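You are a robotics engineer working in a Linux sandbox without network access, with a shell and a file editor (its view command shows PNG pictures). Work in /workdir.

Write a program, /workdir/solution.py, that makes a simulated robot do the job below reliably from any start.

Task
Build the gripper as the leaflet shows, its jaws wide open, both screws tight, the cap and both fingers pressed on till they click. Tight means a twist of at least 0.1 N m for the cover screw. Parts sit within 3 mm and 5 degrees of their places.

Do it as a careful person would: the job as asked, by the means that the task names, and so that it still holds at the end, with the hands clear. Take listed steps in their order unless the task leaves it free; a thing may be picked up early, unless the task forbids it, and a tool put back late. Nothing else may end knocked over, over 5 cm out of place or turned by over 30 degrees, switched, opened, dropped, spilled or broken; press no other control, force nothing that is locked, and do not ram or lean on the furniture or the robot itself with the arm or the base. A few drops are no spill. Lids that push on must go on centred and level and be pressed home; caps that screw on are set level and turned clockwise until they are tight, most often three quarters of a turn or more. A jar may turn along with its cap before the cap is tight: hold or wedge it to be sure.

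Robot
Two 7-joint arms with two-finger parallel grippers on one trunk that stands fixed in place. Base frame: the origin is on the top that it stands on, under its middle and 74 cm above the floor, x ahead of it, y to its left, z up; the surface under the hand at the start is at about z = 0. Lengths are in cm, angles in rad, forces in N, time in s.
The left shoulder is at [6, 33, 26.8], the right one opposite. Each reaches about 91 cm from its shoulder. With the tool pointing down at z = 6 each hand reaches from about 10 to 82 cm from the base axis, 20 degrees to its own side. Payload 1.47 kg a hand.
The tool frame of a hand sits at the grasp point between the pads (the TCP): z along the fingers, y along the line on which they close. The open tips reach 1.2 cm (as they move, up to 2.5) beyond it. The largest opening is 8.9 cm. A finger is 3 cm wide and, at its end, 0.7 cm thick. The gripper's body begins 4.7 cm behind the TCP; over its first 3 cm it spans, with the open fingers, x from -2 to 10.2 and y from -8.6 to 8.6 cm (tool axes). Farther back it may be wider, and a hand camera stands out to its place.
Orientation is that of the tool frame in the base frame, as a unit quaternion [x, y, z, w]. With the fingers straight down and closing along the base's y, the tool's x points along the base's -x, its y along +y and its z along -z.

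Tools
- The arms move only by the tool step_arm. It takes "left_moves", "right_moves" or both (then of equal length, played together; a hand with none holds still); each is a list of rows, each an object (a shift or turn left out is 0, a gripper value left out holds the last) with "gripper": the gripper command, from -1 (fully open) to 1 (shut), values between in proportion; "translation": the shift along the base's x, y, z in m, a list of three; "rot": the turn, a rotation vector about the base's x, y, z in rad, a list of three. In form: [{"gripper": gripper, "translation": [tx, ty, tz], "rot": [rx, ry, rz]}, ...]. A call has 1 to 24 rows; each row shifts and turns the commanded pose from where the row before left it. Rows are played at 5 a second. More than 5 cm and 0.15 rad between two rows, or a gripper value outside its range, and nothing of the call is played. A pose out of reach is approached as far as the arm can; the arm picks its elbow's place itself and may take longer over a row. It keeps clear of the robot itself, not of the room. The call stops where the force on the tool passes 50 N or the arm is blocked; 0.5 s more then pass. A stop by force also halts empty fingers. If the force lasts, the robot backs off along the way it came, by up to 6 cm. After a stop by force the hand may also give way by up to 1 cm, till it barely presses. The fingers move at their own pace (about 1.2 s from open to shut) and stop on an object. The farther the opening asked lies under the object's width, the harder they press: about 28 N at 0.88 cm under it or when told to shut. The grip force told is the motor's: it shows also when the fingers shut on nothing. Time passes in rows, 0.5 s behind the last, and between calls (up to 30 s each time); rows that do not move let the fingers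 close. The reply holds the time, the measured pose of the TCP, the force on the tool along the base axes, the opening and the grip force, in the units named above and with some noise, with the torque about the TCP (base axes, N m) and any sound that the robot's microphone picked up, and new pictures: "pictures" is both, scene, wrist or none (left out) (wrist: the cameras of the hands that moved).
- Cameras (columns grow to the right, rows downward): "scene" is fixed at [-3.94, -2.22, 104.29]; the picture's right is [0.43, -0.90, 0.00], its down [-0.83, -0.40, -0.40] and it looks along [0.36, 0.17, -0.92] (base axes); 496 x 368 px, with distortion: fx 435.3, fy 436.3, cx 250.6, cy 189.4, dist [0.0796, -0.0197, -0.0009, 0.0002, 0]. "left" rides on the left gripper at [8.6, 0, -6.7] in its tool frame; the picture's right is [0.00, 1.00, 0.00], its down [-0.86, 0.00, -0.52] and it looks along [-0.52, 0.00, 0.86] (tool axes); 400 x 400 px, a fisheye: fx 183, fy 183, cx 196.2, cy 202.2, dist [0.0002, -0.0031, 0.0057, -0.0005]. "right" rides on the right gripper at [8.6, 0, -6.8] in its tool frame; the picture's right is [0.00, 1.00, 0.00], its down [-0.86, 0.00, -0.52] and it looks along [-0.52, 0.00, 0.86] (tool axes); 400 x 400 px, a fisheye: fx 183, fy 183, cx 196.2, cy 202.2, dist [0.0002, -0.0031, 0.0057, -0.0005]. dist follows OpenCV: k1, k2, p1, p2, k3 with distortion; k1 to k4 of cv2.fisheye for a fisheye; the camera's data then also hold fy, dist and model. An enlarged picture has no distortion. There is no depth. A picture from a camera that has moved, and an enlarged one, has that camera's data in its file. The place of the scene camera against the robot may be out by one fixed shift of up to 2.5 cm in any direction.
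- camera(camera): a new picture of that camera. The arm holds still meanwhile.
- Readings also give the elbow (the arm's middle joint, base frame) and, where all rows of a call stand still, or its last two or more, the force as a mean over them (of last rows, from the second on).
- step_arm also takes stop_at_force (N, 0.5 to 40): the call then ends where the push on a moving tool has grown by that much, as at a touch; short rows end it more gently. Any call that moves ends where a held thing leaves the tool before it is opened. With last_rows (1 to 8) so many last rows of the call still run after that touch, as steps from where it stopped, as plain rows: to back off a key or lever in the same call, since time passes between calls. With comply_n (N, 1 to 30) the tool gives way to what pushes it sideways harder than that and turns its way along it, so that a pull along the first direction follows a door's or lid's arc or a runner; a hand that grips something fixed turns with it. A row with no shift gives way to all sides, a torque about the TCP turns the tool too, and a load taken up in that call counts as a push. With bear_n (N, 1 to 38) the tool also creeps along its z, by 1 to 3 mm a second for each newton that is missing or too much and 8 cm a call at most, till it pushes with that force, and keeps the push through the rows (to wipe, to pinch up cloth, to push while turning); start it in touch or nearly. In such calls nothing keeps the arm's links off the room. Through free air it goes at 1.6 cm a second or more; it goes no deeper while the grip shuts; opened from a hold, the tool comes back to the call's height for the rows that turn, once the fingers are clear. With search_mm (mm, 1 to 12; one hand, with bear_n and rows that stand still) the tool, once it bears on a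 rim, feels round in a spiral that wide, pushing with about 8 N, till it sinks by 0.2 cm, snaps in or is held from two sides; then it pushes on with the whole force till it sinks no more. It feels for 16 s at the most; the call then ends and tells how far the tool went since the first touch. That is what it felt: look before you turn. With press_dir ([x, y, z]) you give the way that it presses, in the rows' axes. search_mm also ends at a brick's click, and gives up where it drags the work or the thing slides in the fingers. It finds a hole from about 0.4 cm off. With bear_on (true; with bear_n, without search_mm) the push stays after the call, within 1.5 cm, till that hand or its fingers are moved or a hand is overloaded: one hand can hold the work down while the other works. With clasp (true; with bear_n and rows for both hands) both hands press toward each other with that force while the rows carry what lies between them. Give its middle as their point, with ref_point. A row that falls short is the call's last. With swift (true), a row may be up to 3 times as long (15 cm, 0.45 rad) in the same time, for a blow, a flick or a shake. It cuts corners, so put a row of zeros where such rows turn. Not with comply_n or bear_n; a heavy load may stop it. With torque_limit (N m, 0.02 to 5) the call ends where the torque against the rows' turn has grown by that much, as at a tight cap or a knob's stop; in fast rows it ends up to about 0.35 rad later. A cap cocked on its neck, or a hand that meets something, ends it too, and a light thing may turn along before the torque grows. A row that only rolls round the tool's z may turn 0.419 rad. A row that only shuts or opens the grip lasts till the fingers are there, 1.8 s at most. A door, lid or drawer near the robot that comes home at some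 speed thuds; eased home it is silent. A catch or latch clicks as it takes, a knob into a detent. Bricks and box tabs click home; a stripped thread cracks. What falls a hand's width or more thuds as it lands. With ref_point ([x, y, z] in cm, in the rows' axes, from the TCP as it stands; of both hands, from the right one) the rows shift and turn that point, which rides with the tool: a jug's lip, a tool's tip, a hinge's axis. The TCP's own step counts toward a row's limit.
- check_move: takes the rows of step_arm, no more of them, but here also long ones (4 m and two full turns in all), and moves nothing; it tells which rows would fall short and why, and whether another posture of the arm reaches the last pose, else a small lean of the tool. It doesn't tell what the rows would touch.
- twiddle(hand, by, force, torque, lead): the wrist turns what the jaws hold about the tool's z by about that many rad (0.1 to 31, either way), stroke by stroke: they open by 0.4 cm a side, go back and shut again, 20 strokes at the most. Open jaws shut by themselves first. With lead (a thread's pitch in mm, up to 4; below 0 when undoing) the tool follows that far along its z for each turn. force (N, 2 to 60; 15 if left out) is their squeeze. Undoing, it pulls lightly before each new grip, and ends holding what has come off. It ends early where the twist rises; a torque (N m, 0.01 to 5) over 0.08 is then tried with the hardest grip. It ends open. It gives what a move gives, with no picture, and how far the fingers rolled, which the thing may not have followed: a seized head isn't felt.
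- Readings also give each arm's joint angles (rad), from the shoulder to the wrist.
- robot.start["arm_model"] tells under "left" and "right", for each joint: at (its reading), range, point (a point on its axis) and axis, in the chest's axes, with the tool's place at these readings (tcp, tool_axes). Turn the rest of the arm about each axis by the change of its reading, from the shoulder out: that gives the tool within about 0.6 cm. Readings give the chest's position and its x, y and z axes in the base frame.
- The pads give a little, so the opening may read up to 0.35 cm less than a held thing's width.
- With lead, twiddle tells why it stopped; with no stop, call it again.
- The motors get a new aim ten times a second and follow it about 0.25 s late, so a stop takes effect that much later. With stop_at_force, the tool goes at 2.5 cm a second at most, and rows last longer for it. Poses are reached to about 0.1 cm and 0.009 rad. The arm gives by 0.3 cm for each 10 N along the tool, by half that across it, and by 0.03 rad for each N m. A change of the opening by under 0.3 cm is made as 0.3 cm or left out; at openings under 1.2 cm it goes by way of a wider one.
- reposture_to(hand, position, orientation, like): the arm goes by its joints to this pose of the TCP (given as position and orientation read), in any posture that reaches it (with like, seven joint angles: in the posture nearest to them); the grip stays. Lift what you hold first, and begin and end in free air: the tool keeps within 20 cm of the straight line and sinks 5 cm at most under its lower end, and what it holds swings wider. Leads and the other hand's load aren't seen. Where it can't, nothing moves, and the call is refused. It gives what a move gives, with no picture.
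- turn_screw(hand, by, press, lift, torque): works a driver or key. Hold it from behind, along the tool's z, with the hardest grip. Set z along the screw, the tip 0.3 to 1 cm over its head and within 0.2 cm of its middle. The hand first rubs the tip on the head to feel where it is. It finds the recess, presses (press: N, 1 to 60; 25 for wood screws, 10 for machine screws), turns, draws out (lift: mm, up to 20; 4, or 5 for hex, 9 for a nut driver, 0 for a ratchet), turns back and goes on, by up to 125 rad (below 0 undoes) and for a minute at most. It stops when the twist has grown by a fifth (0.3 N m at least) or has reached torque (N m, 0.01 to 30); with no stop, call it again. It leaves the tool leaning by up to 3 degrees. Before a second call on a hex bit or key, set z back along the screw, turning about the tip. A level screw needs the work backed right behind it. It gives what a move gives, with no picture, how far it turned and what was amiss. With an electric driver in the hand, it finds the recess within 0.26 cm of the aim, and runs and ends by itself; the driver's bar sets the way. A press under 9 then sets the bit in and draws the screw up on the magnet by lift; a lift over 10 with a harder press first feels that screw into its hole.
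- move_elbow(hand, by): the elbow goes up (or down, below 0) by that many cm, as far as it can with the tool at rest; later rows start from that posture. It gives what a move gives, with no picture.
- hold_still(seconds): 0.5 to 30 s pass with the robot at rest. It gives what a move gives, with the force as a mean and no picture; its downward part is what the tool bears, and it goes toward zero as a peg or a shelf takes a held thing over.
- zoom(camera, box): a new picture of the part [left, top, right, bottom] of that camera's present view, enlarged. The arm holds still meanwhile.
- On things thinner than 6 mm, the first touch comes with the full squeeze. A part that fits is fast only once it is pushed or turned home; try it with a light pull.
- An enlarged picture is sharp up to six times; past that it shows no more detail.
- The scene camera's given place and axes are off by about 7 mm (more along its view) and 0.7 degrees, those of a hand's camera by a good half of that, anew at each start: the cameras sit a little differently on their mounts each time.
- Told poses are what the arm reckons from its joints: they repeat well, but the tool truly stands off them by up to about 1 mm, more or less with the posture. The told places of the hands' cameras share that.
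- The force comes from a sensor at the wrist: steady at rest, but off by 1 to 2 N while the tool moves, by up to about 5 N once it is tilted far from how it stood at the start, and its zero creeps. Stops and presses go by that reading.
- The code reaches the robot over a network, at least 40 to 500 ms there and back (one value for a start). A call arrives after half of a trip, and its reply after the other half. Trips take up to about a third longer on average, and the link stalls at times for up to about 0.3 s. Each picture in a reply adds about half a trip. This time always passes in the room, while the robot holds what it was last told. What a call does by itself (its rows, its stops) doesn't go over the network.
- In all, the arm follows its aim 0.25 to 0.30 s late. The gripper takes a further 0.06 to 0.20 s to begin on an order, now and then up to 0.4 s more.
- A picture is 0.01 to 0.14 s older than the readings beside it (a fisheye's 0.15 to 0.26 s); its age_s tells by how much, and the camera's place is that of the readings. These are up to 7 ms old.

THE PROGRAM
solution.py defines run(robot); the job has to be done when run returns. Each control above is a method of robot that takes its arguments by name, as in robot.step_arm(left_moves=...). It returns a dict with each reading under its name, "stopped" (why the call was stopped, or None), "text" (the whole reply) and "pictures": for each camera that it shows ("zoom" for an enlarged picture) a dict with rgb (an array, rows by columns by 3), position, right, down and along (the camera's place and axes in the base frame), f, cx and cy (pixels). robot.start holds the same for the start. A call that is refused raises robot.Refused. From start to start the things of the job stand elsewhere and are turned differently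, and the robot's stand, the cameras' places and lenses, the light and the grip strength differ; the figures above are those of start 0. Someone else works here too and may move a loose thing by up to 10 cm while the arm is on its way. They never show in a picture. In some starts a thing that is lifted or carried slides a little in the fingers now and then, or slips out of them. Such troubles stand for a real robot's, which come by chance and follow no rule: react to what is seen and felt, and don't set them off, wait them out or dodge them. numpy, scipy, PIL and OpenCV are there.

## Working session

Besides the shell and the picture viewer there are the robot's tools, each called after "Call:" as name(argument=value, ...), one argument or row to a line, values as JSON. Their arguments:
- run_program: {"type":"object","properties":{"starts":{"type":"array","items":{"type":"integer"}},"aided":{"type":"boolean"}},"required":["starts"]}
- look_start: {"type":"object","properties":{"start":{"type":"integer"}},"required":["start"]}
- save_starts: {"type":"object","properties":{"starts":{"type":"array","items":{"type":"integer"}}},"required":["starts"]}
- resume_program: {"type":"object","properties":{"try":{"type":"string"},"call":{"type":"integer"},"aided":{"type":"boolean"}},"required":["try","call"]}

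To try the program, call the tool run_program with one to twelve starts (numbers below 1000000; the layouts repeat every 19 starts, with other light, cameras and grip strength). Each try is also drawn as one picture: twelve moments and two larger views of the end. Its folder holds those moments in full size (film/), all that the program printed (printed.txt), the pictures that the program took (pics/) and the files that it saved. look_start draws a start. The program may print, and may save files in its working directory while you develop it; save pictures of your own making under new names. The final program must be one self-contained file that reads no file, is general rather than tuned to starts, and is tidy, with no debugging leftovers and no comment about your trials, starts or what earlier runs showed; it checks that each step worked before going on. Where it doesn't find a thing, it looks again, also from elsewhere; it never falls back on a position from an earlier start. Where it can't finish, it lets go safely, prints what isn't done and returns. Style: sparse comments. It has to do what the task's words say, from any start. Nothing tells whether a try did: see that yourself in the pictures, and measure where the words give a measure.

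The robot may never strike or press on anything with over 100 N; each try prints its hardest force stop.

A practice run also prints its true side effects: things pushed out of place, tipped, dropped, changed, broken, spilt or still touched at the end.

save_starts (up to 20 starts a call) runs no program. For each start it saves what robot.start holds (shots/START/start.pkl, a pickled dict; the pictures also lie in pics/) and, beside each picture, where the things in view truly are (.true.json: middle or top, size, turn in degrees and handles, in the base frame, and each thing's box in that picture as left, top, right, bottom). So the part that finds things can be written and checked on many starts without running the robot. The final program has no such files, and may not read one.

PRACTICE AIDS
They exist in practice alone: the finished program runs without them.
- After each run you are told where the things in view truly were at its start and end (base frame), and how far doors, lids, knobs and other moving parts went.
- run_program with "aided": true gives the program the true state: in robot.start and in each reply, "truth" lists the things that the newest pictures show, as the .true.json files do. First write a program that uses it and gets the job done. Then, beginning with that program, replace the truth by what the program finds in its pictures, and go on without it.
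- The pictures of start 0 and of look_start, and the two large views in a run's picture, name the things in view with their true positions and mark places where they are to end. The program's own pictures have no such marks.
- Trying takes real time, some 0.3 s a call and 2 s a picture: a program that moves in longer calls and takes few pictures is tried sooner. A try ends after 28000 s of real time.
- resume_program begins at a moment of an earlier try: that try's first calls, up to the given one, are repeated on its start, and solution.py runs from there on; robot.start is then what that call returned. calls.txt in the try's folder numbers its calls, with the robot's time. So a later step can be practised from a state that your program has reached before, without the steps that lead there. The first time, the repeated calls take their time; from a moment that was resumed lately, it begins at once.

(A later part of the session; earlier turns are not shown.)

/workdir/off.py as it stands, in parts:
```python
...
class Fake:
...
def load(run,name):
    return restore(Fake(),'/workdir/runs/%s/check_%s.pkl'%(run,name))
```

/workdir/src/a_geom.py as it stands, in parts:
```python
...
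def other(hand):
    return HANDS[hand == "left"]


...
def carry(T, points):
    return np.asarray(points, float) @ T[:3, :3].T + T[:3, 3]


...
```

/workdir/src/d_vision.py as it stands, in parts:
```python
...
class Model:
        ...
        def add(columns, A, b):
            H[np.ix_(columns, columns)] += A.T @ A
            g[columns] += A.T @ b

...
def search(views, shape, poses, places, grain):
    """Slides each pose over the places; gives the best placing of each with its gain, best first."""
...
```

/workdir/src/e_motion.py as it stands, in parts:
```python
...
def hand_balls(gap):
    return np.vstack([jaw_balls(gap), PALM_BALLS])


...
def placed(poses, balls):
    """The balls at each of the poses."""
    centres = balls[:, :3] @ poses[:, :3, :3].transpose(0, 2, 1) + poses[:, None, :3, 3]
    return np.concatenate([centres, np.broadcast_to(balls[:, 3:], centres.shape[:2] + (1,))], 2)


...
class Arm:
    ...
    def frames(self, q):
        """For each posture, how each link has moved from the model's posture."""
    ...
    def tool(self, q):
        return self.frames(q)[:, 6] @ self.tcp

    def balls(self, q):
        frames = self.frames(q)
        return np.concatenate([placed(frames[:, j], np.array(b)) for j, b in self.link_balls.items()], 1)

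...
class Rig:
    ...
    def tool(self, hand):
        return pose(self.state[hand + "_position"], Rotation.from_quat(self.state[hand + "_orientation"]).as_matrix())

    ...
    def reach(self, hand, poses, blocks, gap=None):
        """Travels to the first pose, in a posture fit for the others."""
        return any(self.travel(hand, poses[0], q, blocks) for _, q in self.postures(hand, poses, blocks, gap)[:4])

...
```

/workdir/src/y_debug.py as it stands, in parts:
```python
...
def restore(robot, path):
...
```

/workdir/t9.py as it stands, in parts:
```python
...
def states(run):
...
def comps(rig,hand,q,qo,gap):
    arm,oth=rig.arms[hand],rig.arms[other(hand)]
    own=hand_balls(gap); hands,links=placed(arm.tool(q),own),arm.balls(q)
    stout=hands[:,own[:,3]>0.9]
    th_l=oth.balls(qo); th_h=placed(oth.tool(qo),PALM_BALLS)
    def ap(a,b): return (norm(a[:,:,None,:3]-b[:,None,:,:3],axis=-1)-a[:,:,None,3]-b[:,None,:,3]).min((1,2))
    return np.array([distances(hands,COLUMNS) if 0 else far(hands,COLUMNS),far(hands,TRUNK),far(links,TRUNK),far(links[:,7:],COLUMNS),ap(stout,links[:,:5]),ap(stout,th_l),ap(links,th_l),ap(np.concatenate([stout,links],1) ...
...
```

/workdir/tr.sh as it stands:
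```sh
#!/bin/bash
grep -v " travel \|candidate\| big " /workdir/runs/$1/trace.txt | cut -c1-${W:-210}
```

```bash
cd /workdir; for s in 3 5 7; do echo "== $s"; W=170 ./tr.sh 026_start$s | grep "RETRY\|verify\|refused\|NO POSE\|pick \|reply.*stopped" | grep -v touch | head -40; done
```

```text
== 3
c90 v41 t154 cpu36 pick left slide cost 0.50 grasp [ -0.     0.6    3.99  90.   180.  ] tool [ 37.76  51.31   4.12  38.76 167.85]
c121 v50 t203 cpu38 verify slide [ 0.03  0.02  0.04  0.14 -0.44  0.  ] 0.79 0.76 body [28.74  4.99  0.04 89.98  0.28]
c129 v53 t216 cpu39 pick left slide cost 1.13 grasp [ -0.     0.38   4.45  90.   150.  ] tool [ 21.4   39.9    5.44   7.24 149.98]
c158 v62 t256 cpu41 verify slide [ 0.01  0.01  0.04 -0.01 -0.09 -0.34] 0.79 0.77 body [28.69  5.05  0.04 89.85  0.22]
c166 v65 t270 cpu44 pick left pinion cost 0.69 grasp [ -0.    0.    3.9  -0.  180. ] tool [ 39.99   0.89   3.95  -3.17 179.93]
c175 v66 t288 cpu44 RETRY no grip on the pinion
c198 v74 t325 cpu51 pick left pinion cost 0.98 grasp [ -0.    0.    3.9 180.  180. ] tool [ 41.05   8.84   3.97  -2.59 179.92]
c228 v83 t378 cpu54 verify pinion [ 0.    0.02  0.06 -0.26 -0.28 -0.44] 0.71 0.70 body [28.64  5.06  0.03 89.88  0.23]
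c238 v86 t397 cpu55 pick right cover cost 3.84 grasp [ -0.     0.     2.32 180.   180.  ] tool [ 30.38 -18.48   3.22  89.98 179.9 ]
c270 v95 t448 cpu57 verify cover [-0.    0.03  0.02  0.07  0.14 -0.12] 0.87 0.84 body [28.9   4.97  0.04 90.04  0.23]
c293 v99 t501 cpu71 refused left [1.23 0.85 0.1  1.3  0.25 0.8  1.02] glide False [-0.11  0.01  0.16  0.   -0.17 -0.01  0.09]
c298 v99 t508 cpu71 refused left [1.25 0.84 0.12 1.31 0.23 0.75 2.22] glide False [-0.32  0.1   0.48 -0.01 -0.53  0.02  0.28]
c303 v100 t513 cpu71 refused left [1.18 0.94 0.21 1.13 0.18 0.95 1.89] glide False [-0.26  0.11  0.47 -0.01 -0.49  0.02  0.23]
c304 v101 t513 cpu81 pick left screw cost 3.13 grasp [ -2.45   0.     1.5  180.   120.  ] tool [  18.93  -37.14    2.99 -116.65  163.52]
c310 v101 t532 cpu81 refused left [ 1.03  0.98  0.5   1.18 -0.17  0.91  1.16] glide False [-0.16  0.11  0.32 -0.02 -0.36  0.06  0.16]
c315 v101 t539 cpu81 refused left [ 1.13  0.91  0.32  1.24 -0.03  0.85  0.19] glide False [-0.4   0.34  0.83 -0.06 -0.92  0.23  0.39]
c315 v101 t539 cpu81 RETRY no clear way
c317 v101 t543 cpu82 refused left [ 0.78  1.09  1.03  1.16 -0.73  1.09  0.52] glide False [-0.04  0.09  0.15 -0.02 -0.16  0.08  0.05]
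c341 v104 t597 cpu95 refused left [ 1.31  0.52  0.04  1.76  0.18  0.6  -0.55] glide True [-0.46  0.02  0.48  0.01 -0.37  0.01  0.27]
c342 v104 t599 cpu95 refused left [ 1.37  0.68 -0.04  1.65  0.27  0.55 -0.61] glide True [-0.52 -0.14  0.55  0.12 -0.45  0.05  0.33]
c350 v105 t610 cpu95 refused left [1.25 0.87 0.07 1.26 0.3  0.87 0.89] glide False [-0.07 -0.    0.1   0.01 -0.09 -0.02  0.05]
c354 v105 t615 cpu95 refused left [1.28 0.93 0.04 1.13 0.35 0.97 1.82] glide False [-0.13  0.01  0.22  0.01 -0.22 -0.03  0.1 ]
c357 v106 t619 cpu95 refused left [1.28 0.84 0.07 1.31 0.27 0.76 2.19] glide False [-0.34  0.09  0.51 -0.   -0.56  0.01  0.3 ]
c358 v107 t619 cpu105 pick left screw cost 3.00 grasp [ -2.45   0.     1.5   -0.   120.  ] tool [ 18.93 -37.16   2.95  63.41 163.51]
c362 v107 t634 cpu105 refused left [1.23 0.84 0.17 1.29 0.08 0.8  2.38] glide False [-0.41  0.19  0.68 -0.03 -0.74  0.1   0.36]
c362 v107 t634 cpu105 RETRY no clear way
c362 v107 t634 cpu109 NO POSE left 9 8
c367 v107 t646 cpu109 refused right [-0.66 -0.92  0.03  2.86  0.1   1.38  0.37] glide False [-0.02  0.    0.02 -0.    0.01 -0.   -0.01]
c373 v108 t655 cpu110 refused right [-1.46 -0.78 -0.03  2.2   0.19  2.    0.67] glide False [ 0.67 -0.1  -0.34  0.01 -0.17 -0.05  0.42]
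c377 v108 t660 cpu110 refused right [-1.47 -0.88 -0.01  2.71  0.19  1.59  0.59] glide False [ 0.69 -0.16 -0.52 -0.   -0.34 -0.01  0.48]
c387 v110 t685 cpu121 refused left [ 0.94  1.    0.64  1.21 -0.47  0.96  1.47] glide False [-0.16  0.16  0.35 -0.03 -0.37  0.12  0.15]
c393 v110 t692 cpu121 refused left [ 1.06  0.97  0.43  1.15 -0.28  1.01  0.19] glide False [-0.28  0.26  0.65 -0.06 -0.66  0.22  0.25]
c395 v110 t695 cpu121 refused left [ 1.19  0.94  0.22  1.1  -0.1   1.07 -1.08] glide True [-0.39  0.33  0.89 -0.02 -0.88  0.21  1.29]
c407 v111 t716 cpu124 refused left [1.24 0.85 0.09 1.31 0.26 0.8  1.01] glide False [-0.09  0.01  0.13 -0.   -0.13 -0.01  0.07]
c412 v111 t723 cpu124 refused left [1.25 0.84 0.12 1.32 0.23 0.75 2.22] glide False [-0.28  0.08  0.42 -0.   -0.47  0.01  0.26]
c415 v113 t725 cpu135 pick left screw cost 3.87 grasp [ -2.45   0.     1.5  180.   120.  ] tool [  18.92  -37.14    3.   -116.79  163.51]
c420 v113 t742 cpu135 refused left [1.2  0.9  0.18 1.18 0.16 0.9  1.  ] glide False [-0.17  0.04  0.28  0.   -0.29 -0.01  0.15]
c425 v113 t749 cpu135 refused left [1.22 0.87 0.17 1.24 0.13 0.85 0.11] glide False [-0.31  0.11  0.5  -0.01 -0.53  0.03  0.26]
c428 v113 t752 cpu135 refused left [ 1.24  0.84  0.15  1.29  0.1   0.8  -0.77] glide True [-0.39  0.21  0.65 -0.06 -0.68  0.13  0.91]
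c428 v113 t752 cpu135 RETRY no clear way
== 5
c89 v41 t134 cpu33 pick left slide cost 0.70 grasp [ -0.     0.6    3.99  90.   180.  ] tool [ 30.49  34.66   4.92  -0.23 179.99]
c117 v50 t170 cpu34 verify slide [-0.02 -0.    0.02  0.22 -0.29 -0.2 ] 0.78 0.76 body [ 30.51   1.35   0.04 105.93   0.13]
c126 v53 t182 cpu36 pick left slide cost 0.35 grasp [ -0.     0.6    3.99  90.   180.  ] tool [ 44.15  16.18   4.97 -65.41 179.84]
c153 v62 t216 cpu38 verify slide [-0.01 -0.05  0.   -0.06 -0.22 -0.25] 0.80 0.78 body [ 30.49   1.38   0.01 105.64   0.09]
c164 v65 t236 cpu42 pick right pinion cost 0.98 grasp [ -0.    0.    3.9 180.  180. ] tool [ 48.4   -8.21   3.9  -32.09 179.95]
c195 v74 t285 cpu44 verify pinion [-0.02 -0.03  0.04  0.12  0.2  -0.02] 0.68 0.65 body [ 30.32   1.18   0.05 105.62   0.43]
c204 v77 t300 cpu46 pick right cover cost 4.16 grasp [ -0.     0.     2.32 180.   180.  ] tool [ 35.27 -23.5    3.22 -89.98 179.96]
c235 v86 t342 cpu47 verify cover [-0.   -0.02  0.04  0.2   0.26  0.18] 0.87 0.85 body [ 30.32   1.22   0.03 105.78   0.2 ]
c244 v89 t356 cpu56 RETRY no way to take the screw
c244 v89 t356 cpu63 RETRY no way to take the screw
c244 v89 t356 cpu69 RETRY no way to take the screw
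c244 v89 t356 cpu76 RETRY no way to take the screw
c244 v89 t356 cpu83 RETRY no way to take the screw
c244 v89 t356 cpu90 RETRY no way to take the screw
c244 v89 t356 cpu97 RETRY no way to take the screw
c244 v89 t356 cpu103 RETRY no way to take the screw
c244 v89 t356 cpu110 RETRY no way to take the screw
c244 v89 t356 cpu117 RETRY no way to take the screw
== 7
c89 v41 t132 cpu41 pick left slide cost 0.67 grasp [ -0.     0.6    3.99  90.   180.  ] tool [  34.6    49.93    4.92 -170.1   170.75]
c127 v50 t191 cpu44 verify slide [ 0.04 -0.   -0.01  0.11 -0.11  0.32] 0.82 0.78 body [ 35.29   6.5   -0.12 103.03   0.18]
c138 v53 t208 cpu45 pick left slide cost 0.54 grasp [ -0.     0.6    3.99  90.   180.  ] tool [ 28.04  45.99   4.88  -0.3  179.94]
c171 v62 t249 cpu47 verify slide [ 0.    0.    0.03  0.13 -0.22 -0.07] 0.82 0.77 body [ 35.29   6.54   0.01 102.94   0.24]
c185 v65 t272 cpu52 pick right pinion cost 1.19 grasp [ -0.    0.    3.9 180.  180. ] tool [ 21.55  -0.34   3.86 -36.08 179.95]
c215 v74 t320 cpu54 verify pinion [ 0.02 -0.    0.01  1.25  0.18  0.22] 0.69 0.68 body [ 35.12   6.4    0.03 102.84   0.38]
c223 v77 t330 cpu58 RETRY no way to take the cover
c223 v77 t330 cpu60 RETRY no way to take the cover
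c223 v77 t330 cpu63 RETRY no way to take the cover
c223 v77 t330 cpu65 RETRY no way to take the cover
c223 v77 t330 cpu68 RETRY no way to take the cover
c223 v77 t330 cpu71 RETRY no way to take the cover
c223 v77 t330 cpu73 RETRY no way to take the cover
c223 v77 t330 cpu76 RETRY no way to take the cover
c223 v77 t330 cpu78 RETRY no way to take the cover
c223 v77 t330 cpu81 RETRY no way to take the cover
```

```bash
cd /workdir; cat off.py; cat t9.py | head -40; for s in 9 11 13; do echo "== $s"; W=170 ./tr.sh 026_start$s | grep "RETRY\|verify\|refused\|NO POSE\|pick \|reply.*stopped" | grep -v "touch\|torque grew" | tail -n +5| head -34; done
```

```text
from dev import *
class Fake:
    class Refused(Exception): pass
    def __init__(s): s.start=None
def load(run,name):
    return restore(Fake(),'/workdir/runs/%s/check_%s.pkl'%(run,name))
from off import *
import re,sys
def states(run):
    out={};cur=None
    txt=open(f'runs/{run}/replies.txt').read().split('== c')[1:]
    last={}
    for t in txt:
        n=int(t.split()[0])
        for h in HANDS:
            m=re.search(h+r'_joint angles: (\[.*?\])',t)
            if m: last[h]=np.array(eval(m.group(1)))
            m=re.search(h+r'_finger_gap: ([-\d.]+)',t)
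            if m: last[h+'g']=float(m.group(1))
        out[n]=dict(last,name=t.split()[1],head=t.split('\n')[0])
    return out
def comps(rig,hand,q,qo,gap):
    arm,oth=rig.arms[hand],rig.arms[other(hand)]
    own=hand_balls(gap); hands,links=placed(arm.tool(q),own),arm.balls(q)
    stout=hands[:,own[:,3]>0.9]
    th_l=oth.balls(qo); th_h=placed(oth.tool(qo),PALM_BALLS)
    def ap(a,b): return (norm(a[:,:,None,:3]-b[:,None,:,:3],axis=-1)-a[:,:,None,3]-b[:,None,:,3]).min((1,2))
    return np.array([distances(hands,COLUMNS) if 0 else far(hands,COLUMNS),far(hands,TRUNK),far(links,TRUNK),far(links[:,7:],COLUMNS),ap(stout,links[:,:5]),ap(stout,th_l),ap(links,th_l),ap(np.concatenate([stout,links],1),th_h)]).T
def far(balls,blocks):
    b=balls.copy(); b[...,3]+=26
    return distances(b,blocks)+26
if __name__=='__main__':
  print('hand-col hand-trunk link-trunk link-col hand-self hand-olink link-olink any-ohand | dev sink')
  seen=set()
  for run in sys.argv[1:]:
    st=states(run); ck=sorted(glob.glob(f'runs/{run}/check_*.pkl'))[0]
    job=restore(Fake(),ck); rig=job.rig
    for l in open(f'runs/{run}/trace.txt'):
        m=re.match(r'c(\d+) .* refused (\w+) \[(.*?)\] (.*)',l)
        if not m or int(m.group(1)) not in st: continue
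        s=st[int(m.group(1))]; hand=m.group(2); goal=np.array(m.group(3).split(),float)
        key=(hand,tuple(np.round(goal/0.4)))
        if key in seen: continue
        seen.add(key)
        q=np.linspace(s[hand],goal,25); c=comps(rig,hand,q,s[other(hand)],s[hand+'g'])
        p=rig.arms[hand].tool(q)[:,:3,3]; w=unit(p[-1]-p[0]); d=p-p[0]
== 9
c179 v65 t293 cpu42 pick right pinion cost 1.30 grasp [ -0.6   0.    3.9 180.  180. ] tool [ 27.3  -44.98   3.92 -35.82 179.97]
c208 v74 t345 cpu45 verify pinion [ 0.   -0.02  0.05  0.77 -0.12 -0.79] 0.68 0.61 body [34.05  0.21  0.04 83.21  0.17]
c217 v77 t360 cpu47 pick right cover cost 4.10 grasp [ -0.     0.     2.32 180.   180.  ] tool [ 35.29 -23.52   3.19 -89.93 179.97]
c249 v86 t413 cpu49 verify cover [-0.03 -0.01  0.04  0.25  0.15 -0.11] 0.87 0.86 body [34.07  0.23  0.02 83.32  0.21]
c263 v89 t436 cpu51 pick right screw cost 4.27 grasp [ -1.83   0.     2.99  -0.   105.  ] tool [  24.51   -1.39    2.75 -173.7   178.54]
c297 v98 t488 cpu52 verify screw [-0.01 -0.04 -0.12 -0.65 -0.06  0.  ] 0.73 0.72 body [34.08  0.14  0.02 83.    0.3 ]
c308 v101 t509 cpu54 pick right screw cost 4.26 grasp [ -1.83   0.     2.99  -0.   105.  ] tool [ 24.41  -9.44   2.73  44.17 178.57]
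c324 v102 t537 cpu55 refused right [ 1.43  0.7  -0.04  1.54 -0.83  1.94  2.47] glide True [-0.07 -0.14  0.01  0.15  0.1  -0.12 -0.27]
c325 v102 t538 cpu55 refused right [ 1.37  0.86  0.01  1.4  -0.86  1.92  2.5 ] glide True [-0.01 -0.31 -0.04  0.28  0.13 -0.11 -0.3 ]
c326 v102 t539 cpu55 refused right [ 1.29  0.87  0.13  1.4  -0.92  1.97  2.53] glide True [ 0.07 -0.31 -0.16  0.29  0.19 -0.16 -0.33]
c326 v102 t539 cpu55 RETRY no clear way
c328 v102 t543 cpu55 refused right [ 1.37  0.48 -0.03  1.66 -0.75  1.89  2.13] glide True [-0.01  0.07  0.    0.03  0.02 -0.08  0.07]
c329 v102 t544 cpu55 refused right [ 1.37  0.48 -0.03  1.66 -0.75  1.89  2.13] glide True [-0.01  0.07  0.    0.03  0.02 -0.08  0.07]
c329 v102 t544 cpu55 RETRY no clear way
c331 v102 t548 cpu55 refused right [ 1.37  0.48 -0.03  1.66 -0.75  1.89  2.13] glide True [-0.01  0.07  0.    0.03  0.02 -0.08  0.07]
c332 v102 t550 cpu55 refused right [ 1.37  0.48 -0.03  1.66 -0.75  1.89  2.13] glide True [-0.01  0.07  0.    0.03  0.02 -0.08  0.07]
c332 v102 t550 cpu55 RETRY no clear way
c334 v102 t554 cpu55 refused right [ 1.37  0.48 -0.03  1.66 -0.75  1.89  2.13] glide True [-0.01  0.07  0.    0.03  0.02 -0.08  0.07]
c335 v102 t555 cpu55 refused right [ 1.37  0.48 -0.03  1.66 -0.75  1.89  2.13] glide True [-0.01  0.07  0.    0.03  0.02 -0.08  0.07]
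c335 v102 t555 cpu55 RETRY no clear way
c337 v102 t559 cpu56 refused right [ 1.37  0.48 -0.03  1.66 -0.75  1.89  2.13] glide True [-0.01  0.07  0.    0.03  0.02 -0.08  0.07]
c338 v102 t560 cpu56 refused right [ 1.37  0.48 -0.03  1.66 -0.75  1.89  2.13] glide True [-0.01  0.07  0.    0.03  0.02 -0.08  0.07]
c338 v102 t560 cpu56 RETRY no clear way
c340 v102 t564 cpu56 refused right [ 1.37  0.48 -0.03  1.66 -0.75  1.89  2.13] glide True [-0.01  0.07  0.    0.03  0.02 -0.08  0.07]
c341 v102 t566 cpu56 refused right [ 1.37  0.48 -0.03  1.66 -0.75  1.89  2.13] glide True [-0.01  0.07  0.    0.03  0.02 -0.08  0.07]
c341 v102 t566 cpu56 RETRY no clear way
c343 v102 t570 cpu56 refused right [ 1.37  0.48 -0.03  1.66 -0.75  1.89  2.13] glide True [-0.01  0.07  0.    0.03  0.02 -0.08  0.07]
c344 v102 t571 cpu56 refused right [ 1.37  0.48 -0.03  1.66 -0.75  1.89  2.13] glide True [-0.01  0.07  0.    0.03  0.02 -0.08  0.07]
c344 v102 t571 cpu56 RETRY no clear way
c346 v102 t575 cpu56 refused right [ 1.37  0.48 -0.03  1.66 -0.75  1.89  2.13] glide True [-0.01  0.07  0.    0.03  0.02 -0.08  0.07]
c347 v102 t576 cpu56 refused right [ 1.37  0.48 -0.03  1.66 -0.75  1.89  2.13] glide True [-0.01  0.07  0.    0.03  0.02 -0.08  0.07]
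c347 v102 t576 cpu56 RETRY no clear way
c349 v102 t580 cpu57 refused right [ 1.37  0.48 -0.03  1.66 -0.75  1.89  2.13] glide True [-0.01  0.07  0.    0.03  0.02 -0.08  0.07]
c350 v102 t582 cpu57 refused right [ 1.37  0.48 -0.03  1.66 -0.75  1.89  2.13] glide True [-0.01  0.07  0.    0.03  0.02 -0.08  0.07]
== 11
c173 v65 t316 cpu54 pick right pinion cost 1.77 grasp [  0.05  -0.     4.21 180.   150.  ] tool [ 21.48 -37.22   4.32  -4.3  150.05]
c205 v76 t388 cpu56   reply step_arm {'stopped': 'stopped in row 3 (right hand): it sank and bears again, or is held from two sides; the commanded pose is now the measure
c210 v78 t393 cpu57 verify pinion [ 0.12  0.    0.09 -0.19  0.24  0.75] 0.71 0.67 body [31.67  8.93  0.1  64.76  0.1 ]
c218 v81 t407 cpu59 pick right cover cost 3.75 grasp [ -0.     0.     2.32 180.   180.  ] tool [ 35.32 -18.37   3.31 -90.03 179.92]
c231 v82 t435 cpu59   reply reposture_to {'stopped': 'stopped (right hand): the held thing left the tool; the commanded pose is now the measured one', 'head pan, tilt': [
c231 v82 t435 cpu59 RETRY a thing left the jaws
== 13
c160 v62 t270 cpu45 verify slide [ 0.05 -0.03  0.01  0.13 -0.24  0.43] 0.85 0.81 body [37.61 16.84  0.06 83.44  0.18]
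c174 v65 t296 cpu48 pick left pinion cost 0.80 grasp [ -0.    0.    3.9 180.  180. ] tool [ 26.86  12.93   3.99 -31.39 179.94]
c202 v74 t344 cpu52 verify pinion [-0.01 -0.01  0.05 -0.    0.08  0.14] 0.69 0.62 body [37.62 16.8   0.07 83.45  0.08]
c214 v77 t368 cpu54 pick right cover cost 3.88 grasp [ -0.     0.     2.32 180.   180.  ] tool [ 33.92  -8.9    3.19  87.82 179.91]
c243 v86 t413 cpu56 verify cover [0.   0.03 0.04 0.04 0.03 0.13] 0.90 0.89 body [37.55 16.69  0.05 83.4   0.29]
c253 v89 t429 cpu59 pick right screw cost 3.95 grasp [ -1.83   0.     2.99  -0.   105.  ] tool [ 25.15  -0.72   3.63   5.02 178.56]
c283 v98 t472 cpu60 verify screw [-0.    0.01 -0.14  0.83 -0.15 -0.  ] 0.76 0.74 body [37.59 16.61 -0.03 83.47  0.1 ]
c307 v104 t517 cpu65 pick left screw cost 3.92 grasp [ -1.63   0.     3.19 180.   165.  ] tool [ 38.52  -4.84   3.54 -51.18 118.57]
c325 v105 t547 cpu65 refused left [ 0.52 -0.06 -0.05  2.66  0.11  0.01  0.72] glide False [-0.04  0.    0.02  0.   -0.07 -0.01  0.05]
c345 v113 t573 cpu67 verify screw [ 0.02  0.02 -0.14 -0.09  0.32  0.  ] 0.78 0.71 body [37.61 16.79  0.06 83.39  0.12]
c358 v116 t594 cpu72 pick right screwdriver cost 1.68 grasp [-1.79  0.   13.8  -0.   90.  ] tool [ 42.94  -8.9    3.99 -92.68 177.02]
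c611 v176 t1207 cpu95 refused left [ 0.66  0.05  0.05  2.63 -0.61 -0.53 -1.24] glide False [ 1.72 -0.63 -1.65 -0.28 -1.73  0.7   1.39]
c616 v176 t1215 cpu95 refused left [ 2.03 -0.44 -1.19  2.35 -1.14  0.16  0.67] glide False [ 0.11 -0.13 -0.06 -0.02 -0.19  0.11  0.11]
c646 v180 t1276 cpu99 pick right bush cost 2.57 grasp [ -0.6    0.     3.44 180.   180.  ] tool [ 23.01 -16.75   4.34  44.63 179.96]
c673 v189 t1319 cpu101 verify bush [ 0.03  0.03  0.05 -0.45 -1.75 -0.  ] 0.83 0.82 body [37.61 16.72  0.06 83.02  0.24]
c681 v192 t1332 cpu105 pick right cap cost 0.80 grasp [ -0.     0.     2.92 180.   180.  ] tool [ 24.51 -11.56   3.85 154.94 179.95]
c710 v201 t1381 cpu107 verify cap [-0.    0.01  0.01  0.67 -0.11 -0.  ] 0.70 0.68 body [37.58 16.68  0.01 83.03  0.25]
c722 v204 t1404 cpu168 pick left finger cost 2.24 grasp [  2.3  -0.    0.5 180.   75. ] tool [ 21.95  33.89   3.3  -11.65 165.  ]
c770 v216 t1515 cpu172 verify finger [-0.04 -0.03  0.14 -0.19  0.12 -0.06] 0.78 0.73 body [37.56 16.71  0.02 83.01  0.08]
c776 v217 t1529 cpu172 RETRY fell short
c782 v218 t1541 cpu173 RETRY fell short
c788 v219 t1554 cpu173 RETRY fell short
c794 v220 t1566 cpu174 RETRY fell short
c800 v221 t1579 cpu174 RETRY fell short
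c805 v222 t1590 cpu174 RETRY fell short
c811 v223 t1602 cpu175 RETRY fell short
c817 v224 t1616 cpu175 RETRY fell short
c823 v225 t1629 cpu176 RETRY fell short
c829 v226 t1642 cpu176 RETRY fell short
c830 v226 t1643 cpu176   reply reposture_to {'stopped': 'stopped (right hand): the force on the tool passed its limit at 50 N (the readings are from after the stop); the 
```

```bash
cd /workdir; W=250 ./tr.sh 026_start13 | awk '$1>="c770" && length($1)==4' | head -14;  awk '/^== c77[3-6] /,/^== c777/' runs/026_start13/replies.txt | grep -v "^left\|chest" | cut -c1-330 | head -70
```

```text
c770 v216 t1515 cpu172   body [-0.   -0.03  0.02 -0.05 -0.06  0.  ] 0.82 0.81 drift [-0.11 -0.04 -0.04]
c770 v216 t1515 cpu172 verify finger [-0.04 -0.03  0.14 -0.19  0.12 -0.06] 0.78 0.73 body [37.56 16.71  0.02 83.01  0.08]
c771 v216 t1518 cpu172 checkpoint finger_771
c774 v217 t1521 cpu172   body [ 0.05  0.02  0.03 -0.02 -0.25 -0.  ] 0.83 0.83 drift [-0. -0. -0.]
c776 v217 t1529 cpu172   reply step_arm {'heard': 'snap'}
c776 v217 t1529 cpu172 RETRY fell short
c776 v217 t1529 cpu172 checkpoint finger_776
c779 v218 t1532 cpu173   body [ 0.   -0.03  0.01 -0.1  -0.37  0.01] 0.82 0.82 drift [-0.  0. -0.]
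c782 v218 t1541 cpu173 RETRY fell short
c782 v218 t1541 cpu173 checkpoint finger_782
c785 v219 t1544 cpu173   body [ 0.    0.05  0.03 -0.07 -0.39 -0.15] 0.81 0.81 drift [-0. -0. -0.]
c788 v219 t1554 cpu173 RETRY fell short
c788 v219 t1554 cpu173 checkpoint finger_788
c791 v220 t1556 cpu174   body [ 0.01 -0.06 -0.02 -0.14 -0.38 -0.08] 0.79 0.79 drift [-0.  0.  0.]
== c773 reposture_to {'hand': 'right', 'position': [38.11157765788166, 20.951381624815223, 18.0965599852727], 'like': [1.1237871627599367, 0.5861447988401371, -0.12464468426542856, 1.3701271707451552, 0.07417503776566636, 1.189876775016407, 2.686459135573259], 'orientation': [-0.6621921005666873, 0.7493341190330775, 4.0547571818
time: 1521.1
right_position: [38.15, 20.94, 18.09]
right_orientation: [-0.663, 0.749, 0.0, -0.003]
right_wrist_force: [0.2, -0.2, 0.6]
right_torque: [0.01, 0.03, -0.01]
right_finger_gap: 0.0
right_finger_force: 20.9
right_joint angles: [1.121, 0.592, -0.122, 1.36, 0.075, 1.199, 2.684]
right_elbow: [15.6, -14.7, 48.19]
== c774 zoom {'camera': 'right', 'box': [117, 120, 269, 272]}

== c775 step_arm {'right_moves': "5 x {'translation': [0.0, 0.0, -0.0068], 'rot': [0.0, 0.0, 0.0]}"}
time: 1523.6
right_position: [38.16, 20.94, 14.72]
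right_orientation: [-0.662, 0.75, 0.0, -0.003]
right_wrist_force: [0.2, 0.1, 1.1]
right_torque: [-0.03, 0.02, 0.0]
right_finger_gap: 0.0
right_finger_force: 20.7
right_joint angles: [1.119, 0.62, -0.119, 1.414, 0.079, 1.119, 2.683]
right_elbow: [15.78, -14.1, 47.61]
right joints allow a turn about the tool's z of: [0.524, -6.283]
== c776 step_arm {'right_moves': "24 x {'translation': [0.0, 0.0, -0.001], 'rot': [0.0, 0.0, 0.0]}", 'stop_at_force': 28}
time: 1529.3
right_position: [38.19, 21.19, 14.02]
right_orientation: [-0.662, 0.75, 0.002, 0.003]
right_wrist_force: [-4.9, -7.0, 24.0]
right_torque: [-0.32, 0.15, -0.03]
right_finger_gap: 0.0
right_finger_force: 21.7
right_joint angles: [1.121, 0.625, -0.119, 1.428, 0.08, 1.087, 2.683]
right_elbow: [15.79, -14.0, 47.5]
right joints allow a turn about the tool's z of: [0.524, -6.283]
heard: snap
== c777 step_arm {'right_moves': "1 x {'gripper': 1.0}"}
```

```bash
cd /workdir; ls runs/026_start9 | head -20; sed -n 318,332p runs/026_start9/calls.txt | cut -c1-400; awk '/^== c32[2-6] /,/^== c327/' runs/026_start9/replies.txt | grep -v "^left\|chest\|force\|torque" | cut -c1-400 | head -50
```

```text
calls.txt
check_cover_209.pkl
check_pinion_169.pkl
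check_screw_250.pkl
check_screw_299.pkl
check_slide_127.pkl
check_slide_84.pkl
film
film.png
fits.pkl
pics
printed.txt
replies.txt
solution.py
trace.txt
views
318 527.0 s reposture_to
319 529.5 s reposture_to
320 531.3 s step_arm
321 532.5 s step_arm
322 534.1 s step_arm
323 535.6 s step_arm
324 536.6 s step_arm
325 537.9 s step_arm
326 539.2 s step_arm
327 541.7 s step_arm
328 543.2 s step_arm
329 544.5 s step_arm
330 546.9 s step_arm
331 548.5 s step_arm
332 549.8 s step_arm
== c322 step_arm {'right_moves': "3 x {'translation': [0.0033, 0.0075, 0.0015], 'rot': [-0.0073, -0.0849, -0.0263]}"}
time: 534.1
right_position: [31.84, 0.55, 17.62]
right_orientation: [0.84, -0.224, 0.343, 0.356]
right_finger_gap: 1.08
right_joint angles: [1.295, 0.449, 0.0, 1.792, -0.66, 1.73, 2.004]
right_elbow: [10.8, -16.21, 50.89]
right joints allow a turn about the tool's z of: [1.047, -5.236]
== c323 step_arm {'right_moves': "3 x {'translation': [0.0018, 0.0081, 0.0018], 'rot': [0.0018, -0.0927, -0.0184]}"}
time: 535.6
right_position: [32.3, 2.58, 18.08]
right_orientation: [0.789, -0.284, 0.43, 0.334]
right_finger_gap: 1.08
right_joint angles: [1.363, 0.552, -0.031, 1.689, -0.73, 1.812, 2.201]
right_elbow: [10.19, -13.6, 49.0]
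right hand out of reach, approached as far as the arm can: row 3 (row 3: the arm would meet the other arm; short by 0.4 cm and 0.035 rad)
right joints allow a turn about the tool's z of: [0.873, -1.92]
== c324 step_arm {'right_moves': "3 x {'translation': [-0.0002, 0.0087, 0.002], 'rot': [0.0113, -0.0987, -0.0093]}"}
time: 536.6
right_position: [32.3, 2.59, 18.11]
right_orientation: [0.79, -0.283, 0.43, 0.334]
right_finger_gap: 1.08
right_joint angles: [1.363, 0.552, -0.031, 1.689, -0.73, 1.812, 2.199]
right_elbow: [10.19, -13.6, 49.0]
right hand out of reach, approached as far as the arm can: row 1 (row 1: the arm would meet the other arm; short by 0.9 cm and 0.105 rad)
right joints allow a turn about the tool's z of: [0.873, -1.92]
== c325 step_arm {'right_moves': "1 x {'translation': [0.006, 0.0186, -0.0124], 'rot': [0.0075, -0.1116, -0.017]}"}
time: 537.9
right_position: [32.3, 2.59, 18.1]
right_orientation: [0.79, -0.283, 0.43, 0.334]
right_finger_gap: 1.08
right_joint angles: [1.363, 0.552, -0.031, 1.689, -0.73, 1.812, 2.199]
right_elbow: [10.19, -13.6, 49.0]
right hand out of reach, approached as far as the arm can: row 1 (row 1: the arm would meet the other arm; short by 2.3 cm and 0.105 rad)
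right joints allow a turn about the tool's z of: [0.873, -1.92]
== c326 step_arm {'right_moves': "1 x {'translation': [0.0056, 0.0192, -0.0117], 'rot': [0.0036, -0.1161, -0.012]}"}
time: 539.2
right_position: [32.29, 2.59, 18.1]
right_orientation: [0.79, -0.283, 0.43, 0.334]
right_finger_gap: 1.08
right_joint angles: [1.363, 0.552, -0.031, 1.689, -0.73, 1.812, 2.199]
right_elbow: [10.19, -13.6, 49.0]
right hand out of reach, approached as far as the arm can: row 1 (row 1: the arm would meet the other arm; short by 2.3 cm and 0.122 rad)
right joints allow a turn about the tool's z of: [0.873, -1.92]
== c327 step_arm {'right_moves': '8 x {}'}
```

View /workdir/runs/026_start9/film.png

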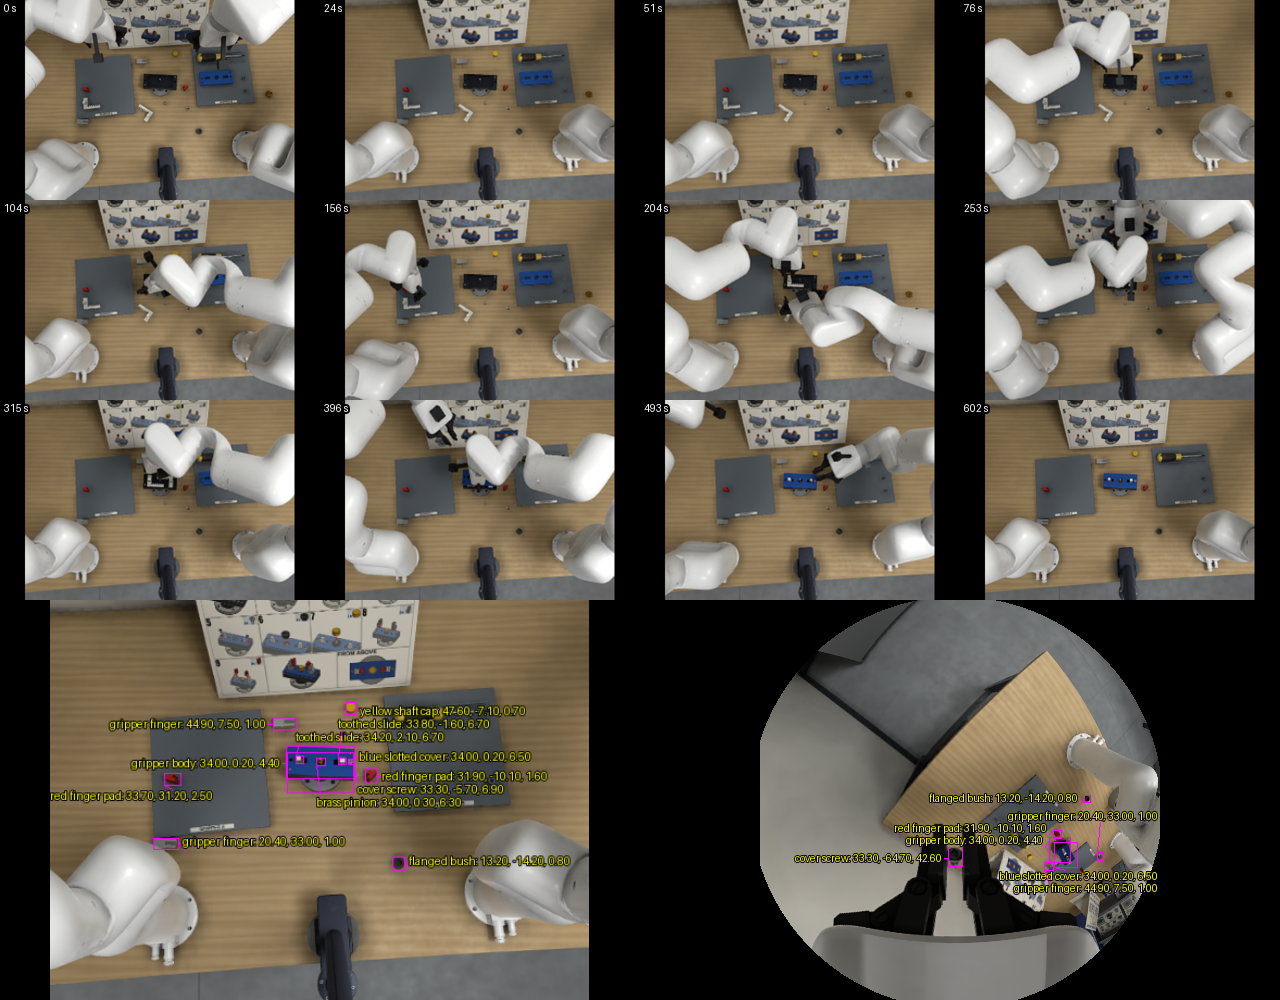

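```bash
cd /workdir; cat runs/*/replies.txt | grep -o "row [0-9]*: [a-z ',-]*;" | sed 's/row [0-9]*: //' | sort | uniq -c | sort -rn; cat > t14.py <<'E'
from t9 import *
job=load('026_start9','screw_299'); rig=job.rig
arm=rig.arms['right']; print(arm.points, arm.axes, arm.zero, arm.limits, sep='\n')
E
python3 t14.py
```

```text
     85 the arm would meet the other arm;
      5 the arm would meet the robot's body;
[[  6.   -32.99  26.8 ]
 [  6.   -32.99  26.8 ]
 [ -1.34 -45.46  52.28]
 [  2.54 -42.86  54.67]
 [ 29.92 -21.11  57.88]
 [ 29.92 -21.11  57.88]
 [ 35.67 -16.12  48.19]]
[[ 0.     0.     1.   ]
 [-0.862  0.507  0.   ]
 [-0.251 -0.426  0.87 ]
 [-0.624  0.758  0.191]
 [ 0.75   0.65  -0.127]
 [-0.655  0.756  0.   ]
 [ 0.001  0.001 -1.   ]]
[ 1.039 -0.517 -0.397  2.183 -0.193  1.443 -2.428]
[[-3.004  3.004]
 [-1.975  2.009]
 [-3.004  3.004]
 [-0.002  3.109]
 [-3.004  3.004]
 [-1.608  3.057]
 [-3.004  3.004]]
```

```bash
cd /workdir; cat > t14.py <<'E'
from t9 import *
job=load('026_start9','screw_299'); rig=job.rig
def skel(arm,q):
    f=arm.frames(q)[0]; T=arm.tool(q)[0]
    P=arm.points
    bend = P[4] + arm.axes[4] * ((P[3] - P[4]) @ arm.axes[4])
    return np.array([arm.foot,P[0],carry(f[2],P[2]),carry(f[3],P[3]),carry(f[4],bend),carry(f[4],P[4]),carry(f[6],P[6]),T[:3,3]-10*T[:3,2],T[:3,3]])
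N=['col','upper','e1','e2','fore','w1','w2','hand']
def segd(A,B):
    t=np.linspace(0,1,21)[:,None]
    D=np.zeros((len(A)-1,len(B)-1))
    for i in range(len(A)-1):
        for j in range(len(B)-1):
            a=A[i]+(A[i+1]-A[i])*t; b=B[j]+(B[j+1]-B[j])*t
            D[i,j]=norm(a[:,None]-b,axis=-1).min()
    return D
if __name__=='__main__':
  seen=set()
  for p in sorted(glob.glob('runs/*/replies.txt')):
    run=p.split('/')[1]; st=states(run)
    ck=sorted(glob.glob(f'runs/{run}/check_*.pkl'))
    if not ck: continue
    try: rig=restore(Fake(),ck[0]).rig
    except Exception as e: continue
    for t in open(p).read().split('== c')[1:]:
        m=re.search(r"(\w+) hand out of reach.*would meet (the other arm|the robot's body)",t)
        if not m: continue
        s=st[int(t.split()[0])]; h=m.group(1)
        if other(h) not in s: continue
        key=(h,tuple(np.round(s[h]/0.2)))
        if key in seen: continue
        seen.add(key)
        A,B=skel(rig.arms[h],s[h]),skel(rig.arms[other(h)],s[other(h)])
        D=segd(A,B); o=np.dstack(np.unravel_index(np.argsort(D.ravel()),D.shape))[0][:4]
        print(run,t.split()[0],h,m.group(2)[4:9],' '.join('%s-%s %.1f'%(N[i],N[j],D[i,j]) for i,j in o), s[other(h)][:4], 'room %.1f'%comps(rig,h,s[h][None],s[other(h)],1)[0,5:].min())
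E
python3 t14.py
```

```text
020_start0 430 left robot hand-hand 17.5 w2-hand 22.9 hand-w2 23.4 w2-w2 25.0 [ 0.56  -0.234 -0.035  2.512] room 12.8
023_start1 768 left other hand-col 19.7 hand-upper 20.5 w2-upper 20.7 w2-col 20.9 [-0.935 -0.473  0.026  1.936] room 7.9
023_start1 770 left other hand-upper 21.8 w2-upper 22.1 hand-col 22.2 w1-upper 22.6 [-0.935 -0.473  0.026  1.936] room 6.4
023_start1 777 left other w2-col 18.2 w1-col 18.2 hand-col 18.4 w1-upper 18.5 [-0.935 -0.473  0.026  1.936] room 6.7
023_start1 782 left other w2-upper 20.1 w1-upper 20.1 w2-col 20.3 hand-col 20.3 [-0.935 -0.473  0.026  1.936] room 7.7
023_start1 798 left other hand-col 19.6 hand-upper 20.5 w2-upper 20.8 w2-col 21.0 [-0.935 -0.473  0.026  1.936] room 8.1
023_start1 800 left other hand-col 20.8 hand-upper 21.0 w2-upper 21.4 w1-upper 22.0 [-0.935 -0.473  0.026  1.936] room 6.9
023_start1 823 left other hand-col 19.8 hand-upper 20.3 w2-upper 20.5 w2-col 20.6 [-0.935 -0.473  0.026  1.936] room 7.2
023_start1 829 left other w2-col 18.3 w1-col 18.3 hand-col 18.5 w1-upper 18.6 [-0.935 -0.473  0.026  1.936] room 6.8
023_start1 834 left other w2-upper 20.0 w1-upper 20.0 w2-col 20.2 hand-col 20.2 [-0.935 -0.473  0.026  1.936] room 7.6
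023_start1 840 left other hand-col 19.8 w2-col 20.7 w2-upper 20.9 hand-upper 20.9 [-0.935 -0.473  0.026  1.936] room 9.4
023_start1 853 left other hand-col 19.7 hand-upper 20.5 w2-upper 20.8 w2-col 21.0 [-0.935 -0.473  0.026  1.936] room 7.9
023_start1 855 left other hand-col 21.1 hand-upper 21.3 w2-upper 21.7 w1-upper 22.3 [-0.935 -0.473  0.026  1.936] room 6.6
025_start1 692 left other w2-col 18.5 w1-col 18.5 w1-upper 18.6 w2-upper 18.6 [-0.789 -0.119 -0.098  1.527] room 7.3
026_start3 341 left other hand-col 15.6 w2-col 17.1 w2-upper 17.5 hand-upper 17.5 [-0.761 -0.115 -0.126  1.524] room 8.9
026_start3 395 left robot hand-col 13.8 w2-col 14.8 w1-col 15.3 w1-upper 16.6 [-0.714 -0.115 -0.164  1.522] room 7.4
026_start3 428 left robot hand-col 13.0 w2-col 14.1 w1-col 14.8 w1-upper 15.5 [-0.714 -0.115 -0.164  1.522] room 6.4
026_start3 481 right other col-hand 12.9 col-w2 14.0 col-w1 14.8 upper-w1 15.4 [0.855 1.049 0.801 1.229] room 4.6
026_start3 483 right other col-hand 12.9 col-w2 14.1 col-w1 14.8 upper-w1 15.5 [0.855 1.049 0.801 1.227] room 4.4
026_start3 484 right other col-hand 12.9 col-w2 14.1 col-w1 14.8 upper-w1 15.5 [0.855 1.049 0.801 1.227] room 4.4
026_start3 502 right other col-hand 12.9 col-w2 14.0 col-w1 14.8 upper-w1 15.4 [0.855 1.049 0.801 1.229] room 3.5
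026_start3 512 right other hand-fore 7.8 hand-w1 7.8 col-hand 12.9 col-w2 14.0 [0.855 1.049 0.801 1.229] room 3.5
026_start3 522 right other hand-fore 8.6 hand-w1 8.6 col-hand 12.9 col-w2 14.0 [0.855 1.049 0.801 1.229] room 3.4
026_start3 533 right other col-hand 12.8 hand-w1 13.1 hand-fore 13.6 col-w2 14.0 [0.855 1.049 0.801 1.229] room 3.6
026_start3 581 right other hand-fore 10.8 hand-w1 10.8 col-hand 13.0 col-w2 13.2 [0.902 1.026 0.782 1.201] room 3.9
026_start3 646 right other col-hand 13.1 col-w2 13.2 col-w1 13.5 upper-w1 13.7 [0.904 1.026 0.78  1.197] room 4.3
026_start9 323 right other w1-upper 19.6 fore-upper 19.6 fore-col 21.0 w1-col 21.0 [-0.862 -0.119 -0.033  1.529] room 7.9
```

```bash
cd /workdir; cat > t15.py <<'E'
from t14 import *
seen=set()
for p in sorted(glob.glob('runs/*/replies.txt')):
    run=p.split('/')[1]; st=states(run)
    ck=sorted(glob.glob(f'runs/{run}/check_*.pkl'))
    if not ck: continue
    try: rig=restore(Fake(),ck[0]).rig
    except Exception as e: continue
    for t in open(p).read().split('== c')[1:]:
        m=re.search(r"(\w+) hand out of reach.*would meet (the other arm|the robot's body)",t)
        if not m: continue
        s=st[int(t.split()[0])]; h=m.group(1)
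        if other(h) not in s: continue
        key=(h,tuple(np.round(s[h]/0.2)))
        if key in seen: continue
        seen.add(key)
        arm=rig.arms[h]; S=rig.arms[other(h)].points[0]
        T=arm.tool(s[h]); hb=placed(T,hand_balls(s[h+'g']))[0]; lb=arm.balls(s[h])[0]
        f=lambda b:(norm(b[:,:3]-S,axis=1)-b[:,3])
        print(run,t.split()[0],h,m.group(2)[4:9],'hand %.1f link %.1f'%(f(hb).min(),f(lb).min()), 'S in tool',carry(inv(T[0]),S).round(1),'tool',T[0,:3,3].round(0), 'gap',s[h+'g'])
E
python3 t15.py; grep -h -A3 "Refus\|refus" runs/026_start3/calls.txt | head
```

```text
020_start0 430 left robot hand 49.0 link 60.9 S in tool [-54.1  -8.   -1.6] tool [33. 14. 27.] gap 3.28
023_start1 768 left other hand 12.8 link 23.5 S in tool [16.1 12.6 -5.8] tool [ 20. -19.  19.] gap 3.2
023_start1 770 left other hand 15.2 link 31.4 S in tool [21.   6.7  2.2] tool [ 19. -15.  27.] gap 3.2
023_start1 777 left other hand 13.7 link 18.7 S in tool [ 10.2 -15.  -18.7] tool [ 22. -23.   9.] gap 3.2
023_start1 782 left other hand 11.9 link 20.9 S in tool [ 19.3  -6.3 -13.5] tool [ 22. -20.  14.] gap 3.2
023_start1 798 left other hand 13.0 link 23.8 S in tool [15.9 12.9 -5.4] tool [ 20. -19.  19.] gap 3.2
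023_start1 800 left other hand 13.9 link 28.1 S in tool [18.  10.8 -0.8] tool [ 19. -17.  24.] gap 3.2
023_start1 823 left other hand 12.4 link 22.8 S in tool [16.4 12.1 -6.5] tool [ 20. -19.  19.] gap 3.2
023_start1 829 left other hand 13.8 link 18.4 S in tool [ 10.6 -14.8 -18.6] tool [ 22. -23.   9.] gap 3.2
023_start1 834 left other hand 11.8 link 20.8 S in tool [ 19.   -6.9 -13.2] tool [ 22. -20.  14.] gap 3.2
023_start1 840 left other hand 11.9 link 21.4 S in tool [ 19.3  -8.1 -10.8] tool [ 22. -21.  14.] gap 3.2
023_start1 853 left other hand 12.9 link 23.5 S in tool [16.2 12.6 -5.7] tool [ 20. -19.  19.] gap 3.2
023_start1 855 left other hand 14.1 link 28.1 S in tool [18.3 10.8 -0.8] tool [ 19. -17.  24.] gap 3.2
025_start1 692 left other hand 13.8 link 17.3 S in tool [ -9.6  15.6 -18.1] tool [ 22. -22.  10.] gap 4.25
026_start3 341 left other hand 12.5 link 17.6 S in tool [  9.   14.9 -10.2] tool [ 21. -29.  14.] gap 2.27
026_start3 395 left robot hand 11.4 link 10.5 S in tool [ -1.1  15.9 -20.6] tool [ 20. -34.   5.] gap 2.27
026_start3 428 left robot hand 10.9 link 10.5 S in tool [ -1.5  15.3 -17.3] tool [ 18. -37.   8.] gap 2.27
026_start3 481 right other hand 102.9 link 62.0 S in tool [-45.1  91.2  35.9] tool [ 26. -69.  56.] gap 6.88
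026_start3 483 right other hand 102.0 link 62.2 S in tool [-46.7  88.2  38. ] tool [ 24. -68.  57.] gap 6.88
026_start3 484 right other hand 101.9 link 62.1 S in tool [-46.7  88.2  37.9] tool [ 24. -68.  57.] gap 6.88
026_start3 502 right other hand 46.5 link 52.5 S in tool [35.8 35.9 10.5] tool [41. -5. 26.] gap 6.88
026_start3 512 right other hand 57.5 link 62.4 S in tool [ 42.9 -46.7   5.6] tool [ 25. -27.  36.] gap 6.88
026_start3 522 right other hand 50.8 link 62.1 S in tool [60.1 -0.7  3.9] tool [ 17. -25.  36.] gap 6.88
026_start3 533 right other hand 65.0 link 60.0 S in tool [-22.2 -66.9  11.5] tool [ 24. -35.  37.] gap 6.88
026_start3 581 right other hand 61.0 link 64.0 S in tool [ 23.8 -62.5   8.3] tool [ 28. -30.  37.] gap 6.24
026_start3 646 right other hand 68.5 link 55.8 S in tool [ 46.2 -53.2  19.4] tool [ 24. -37.  39.] gap 6.24
026_start9 323 right other hand 13.5 link 14.4 S in tool [ -9.7   3.1 -39.9] tool [32.  3. 18.] gap 1.08
```

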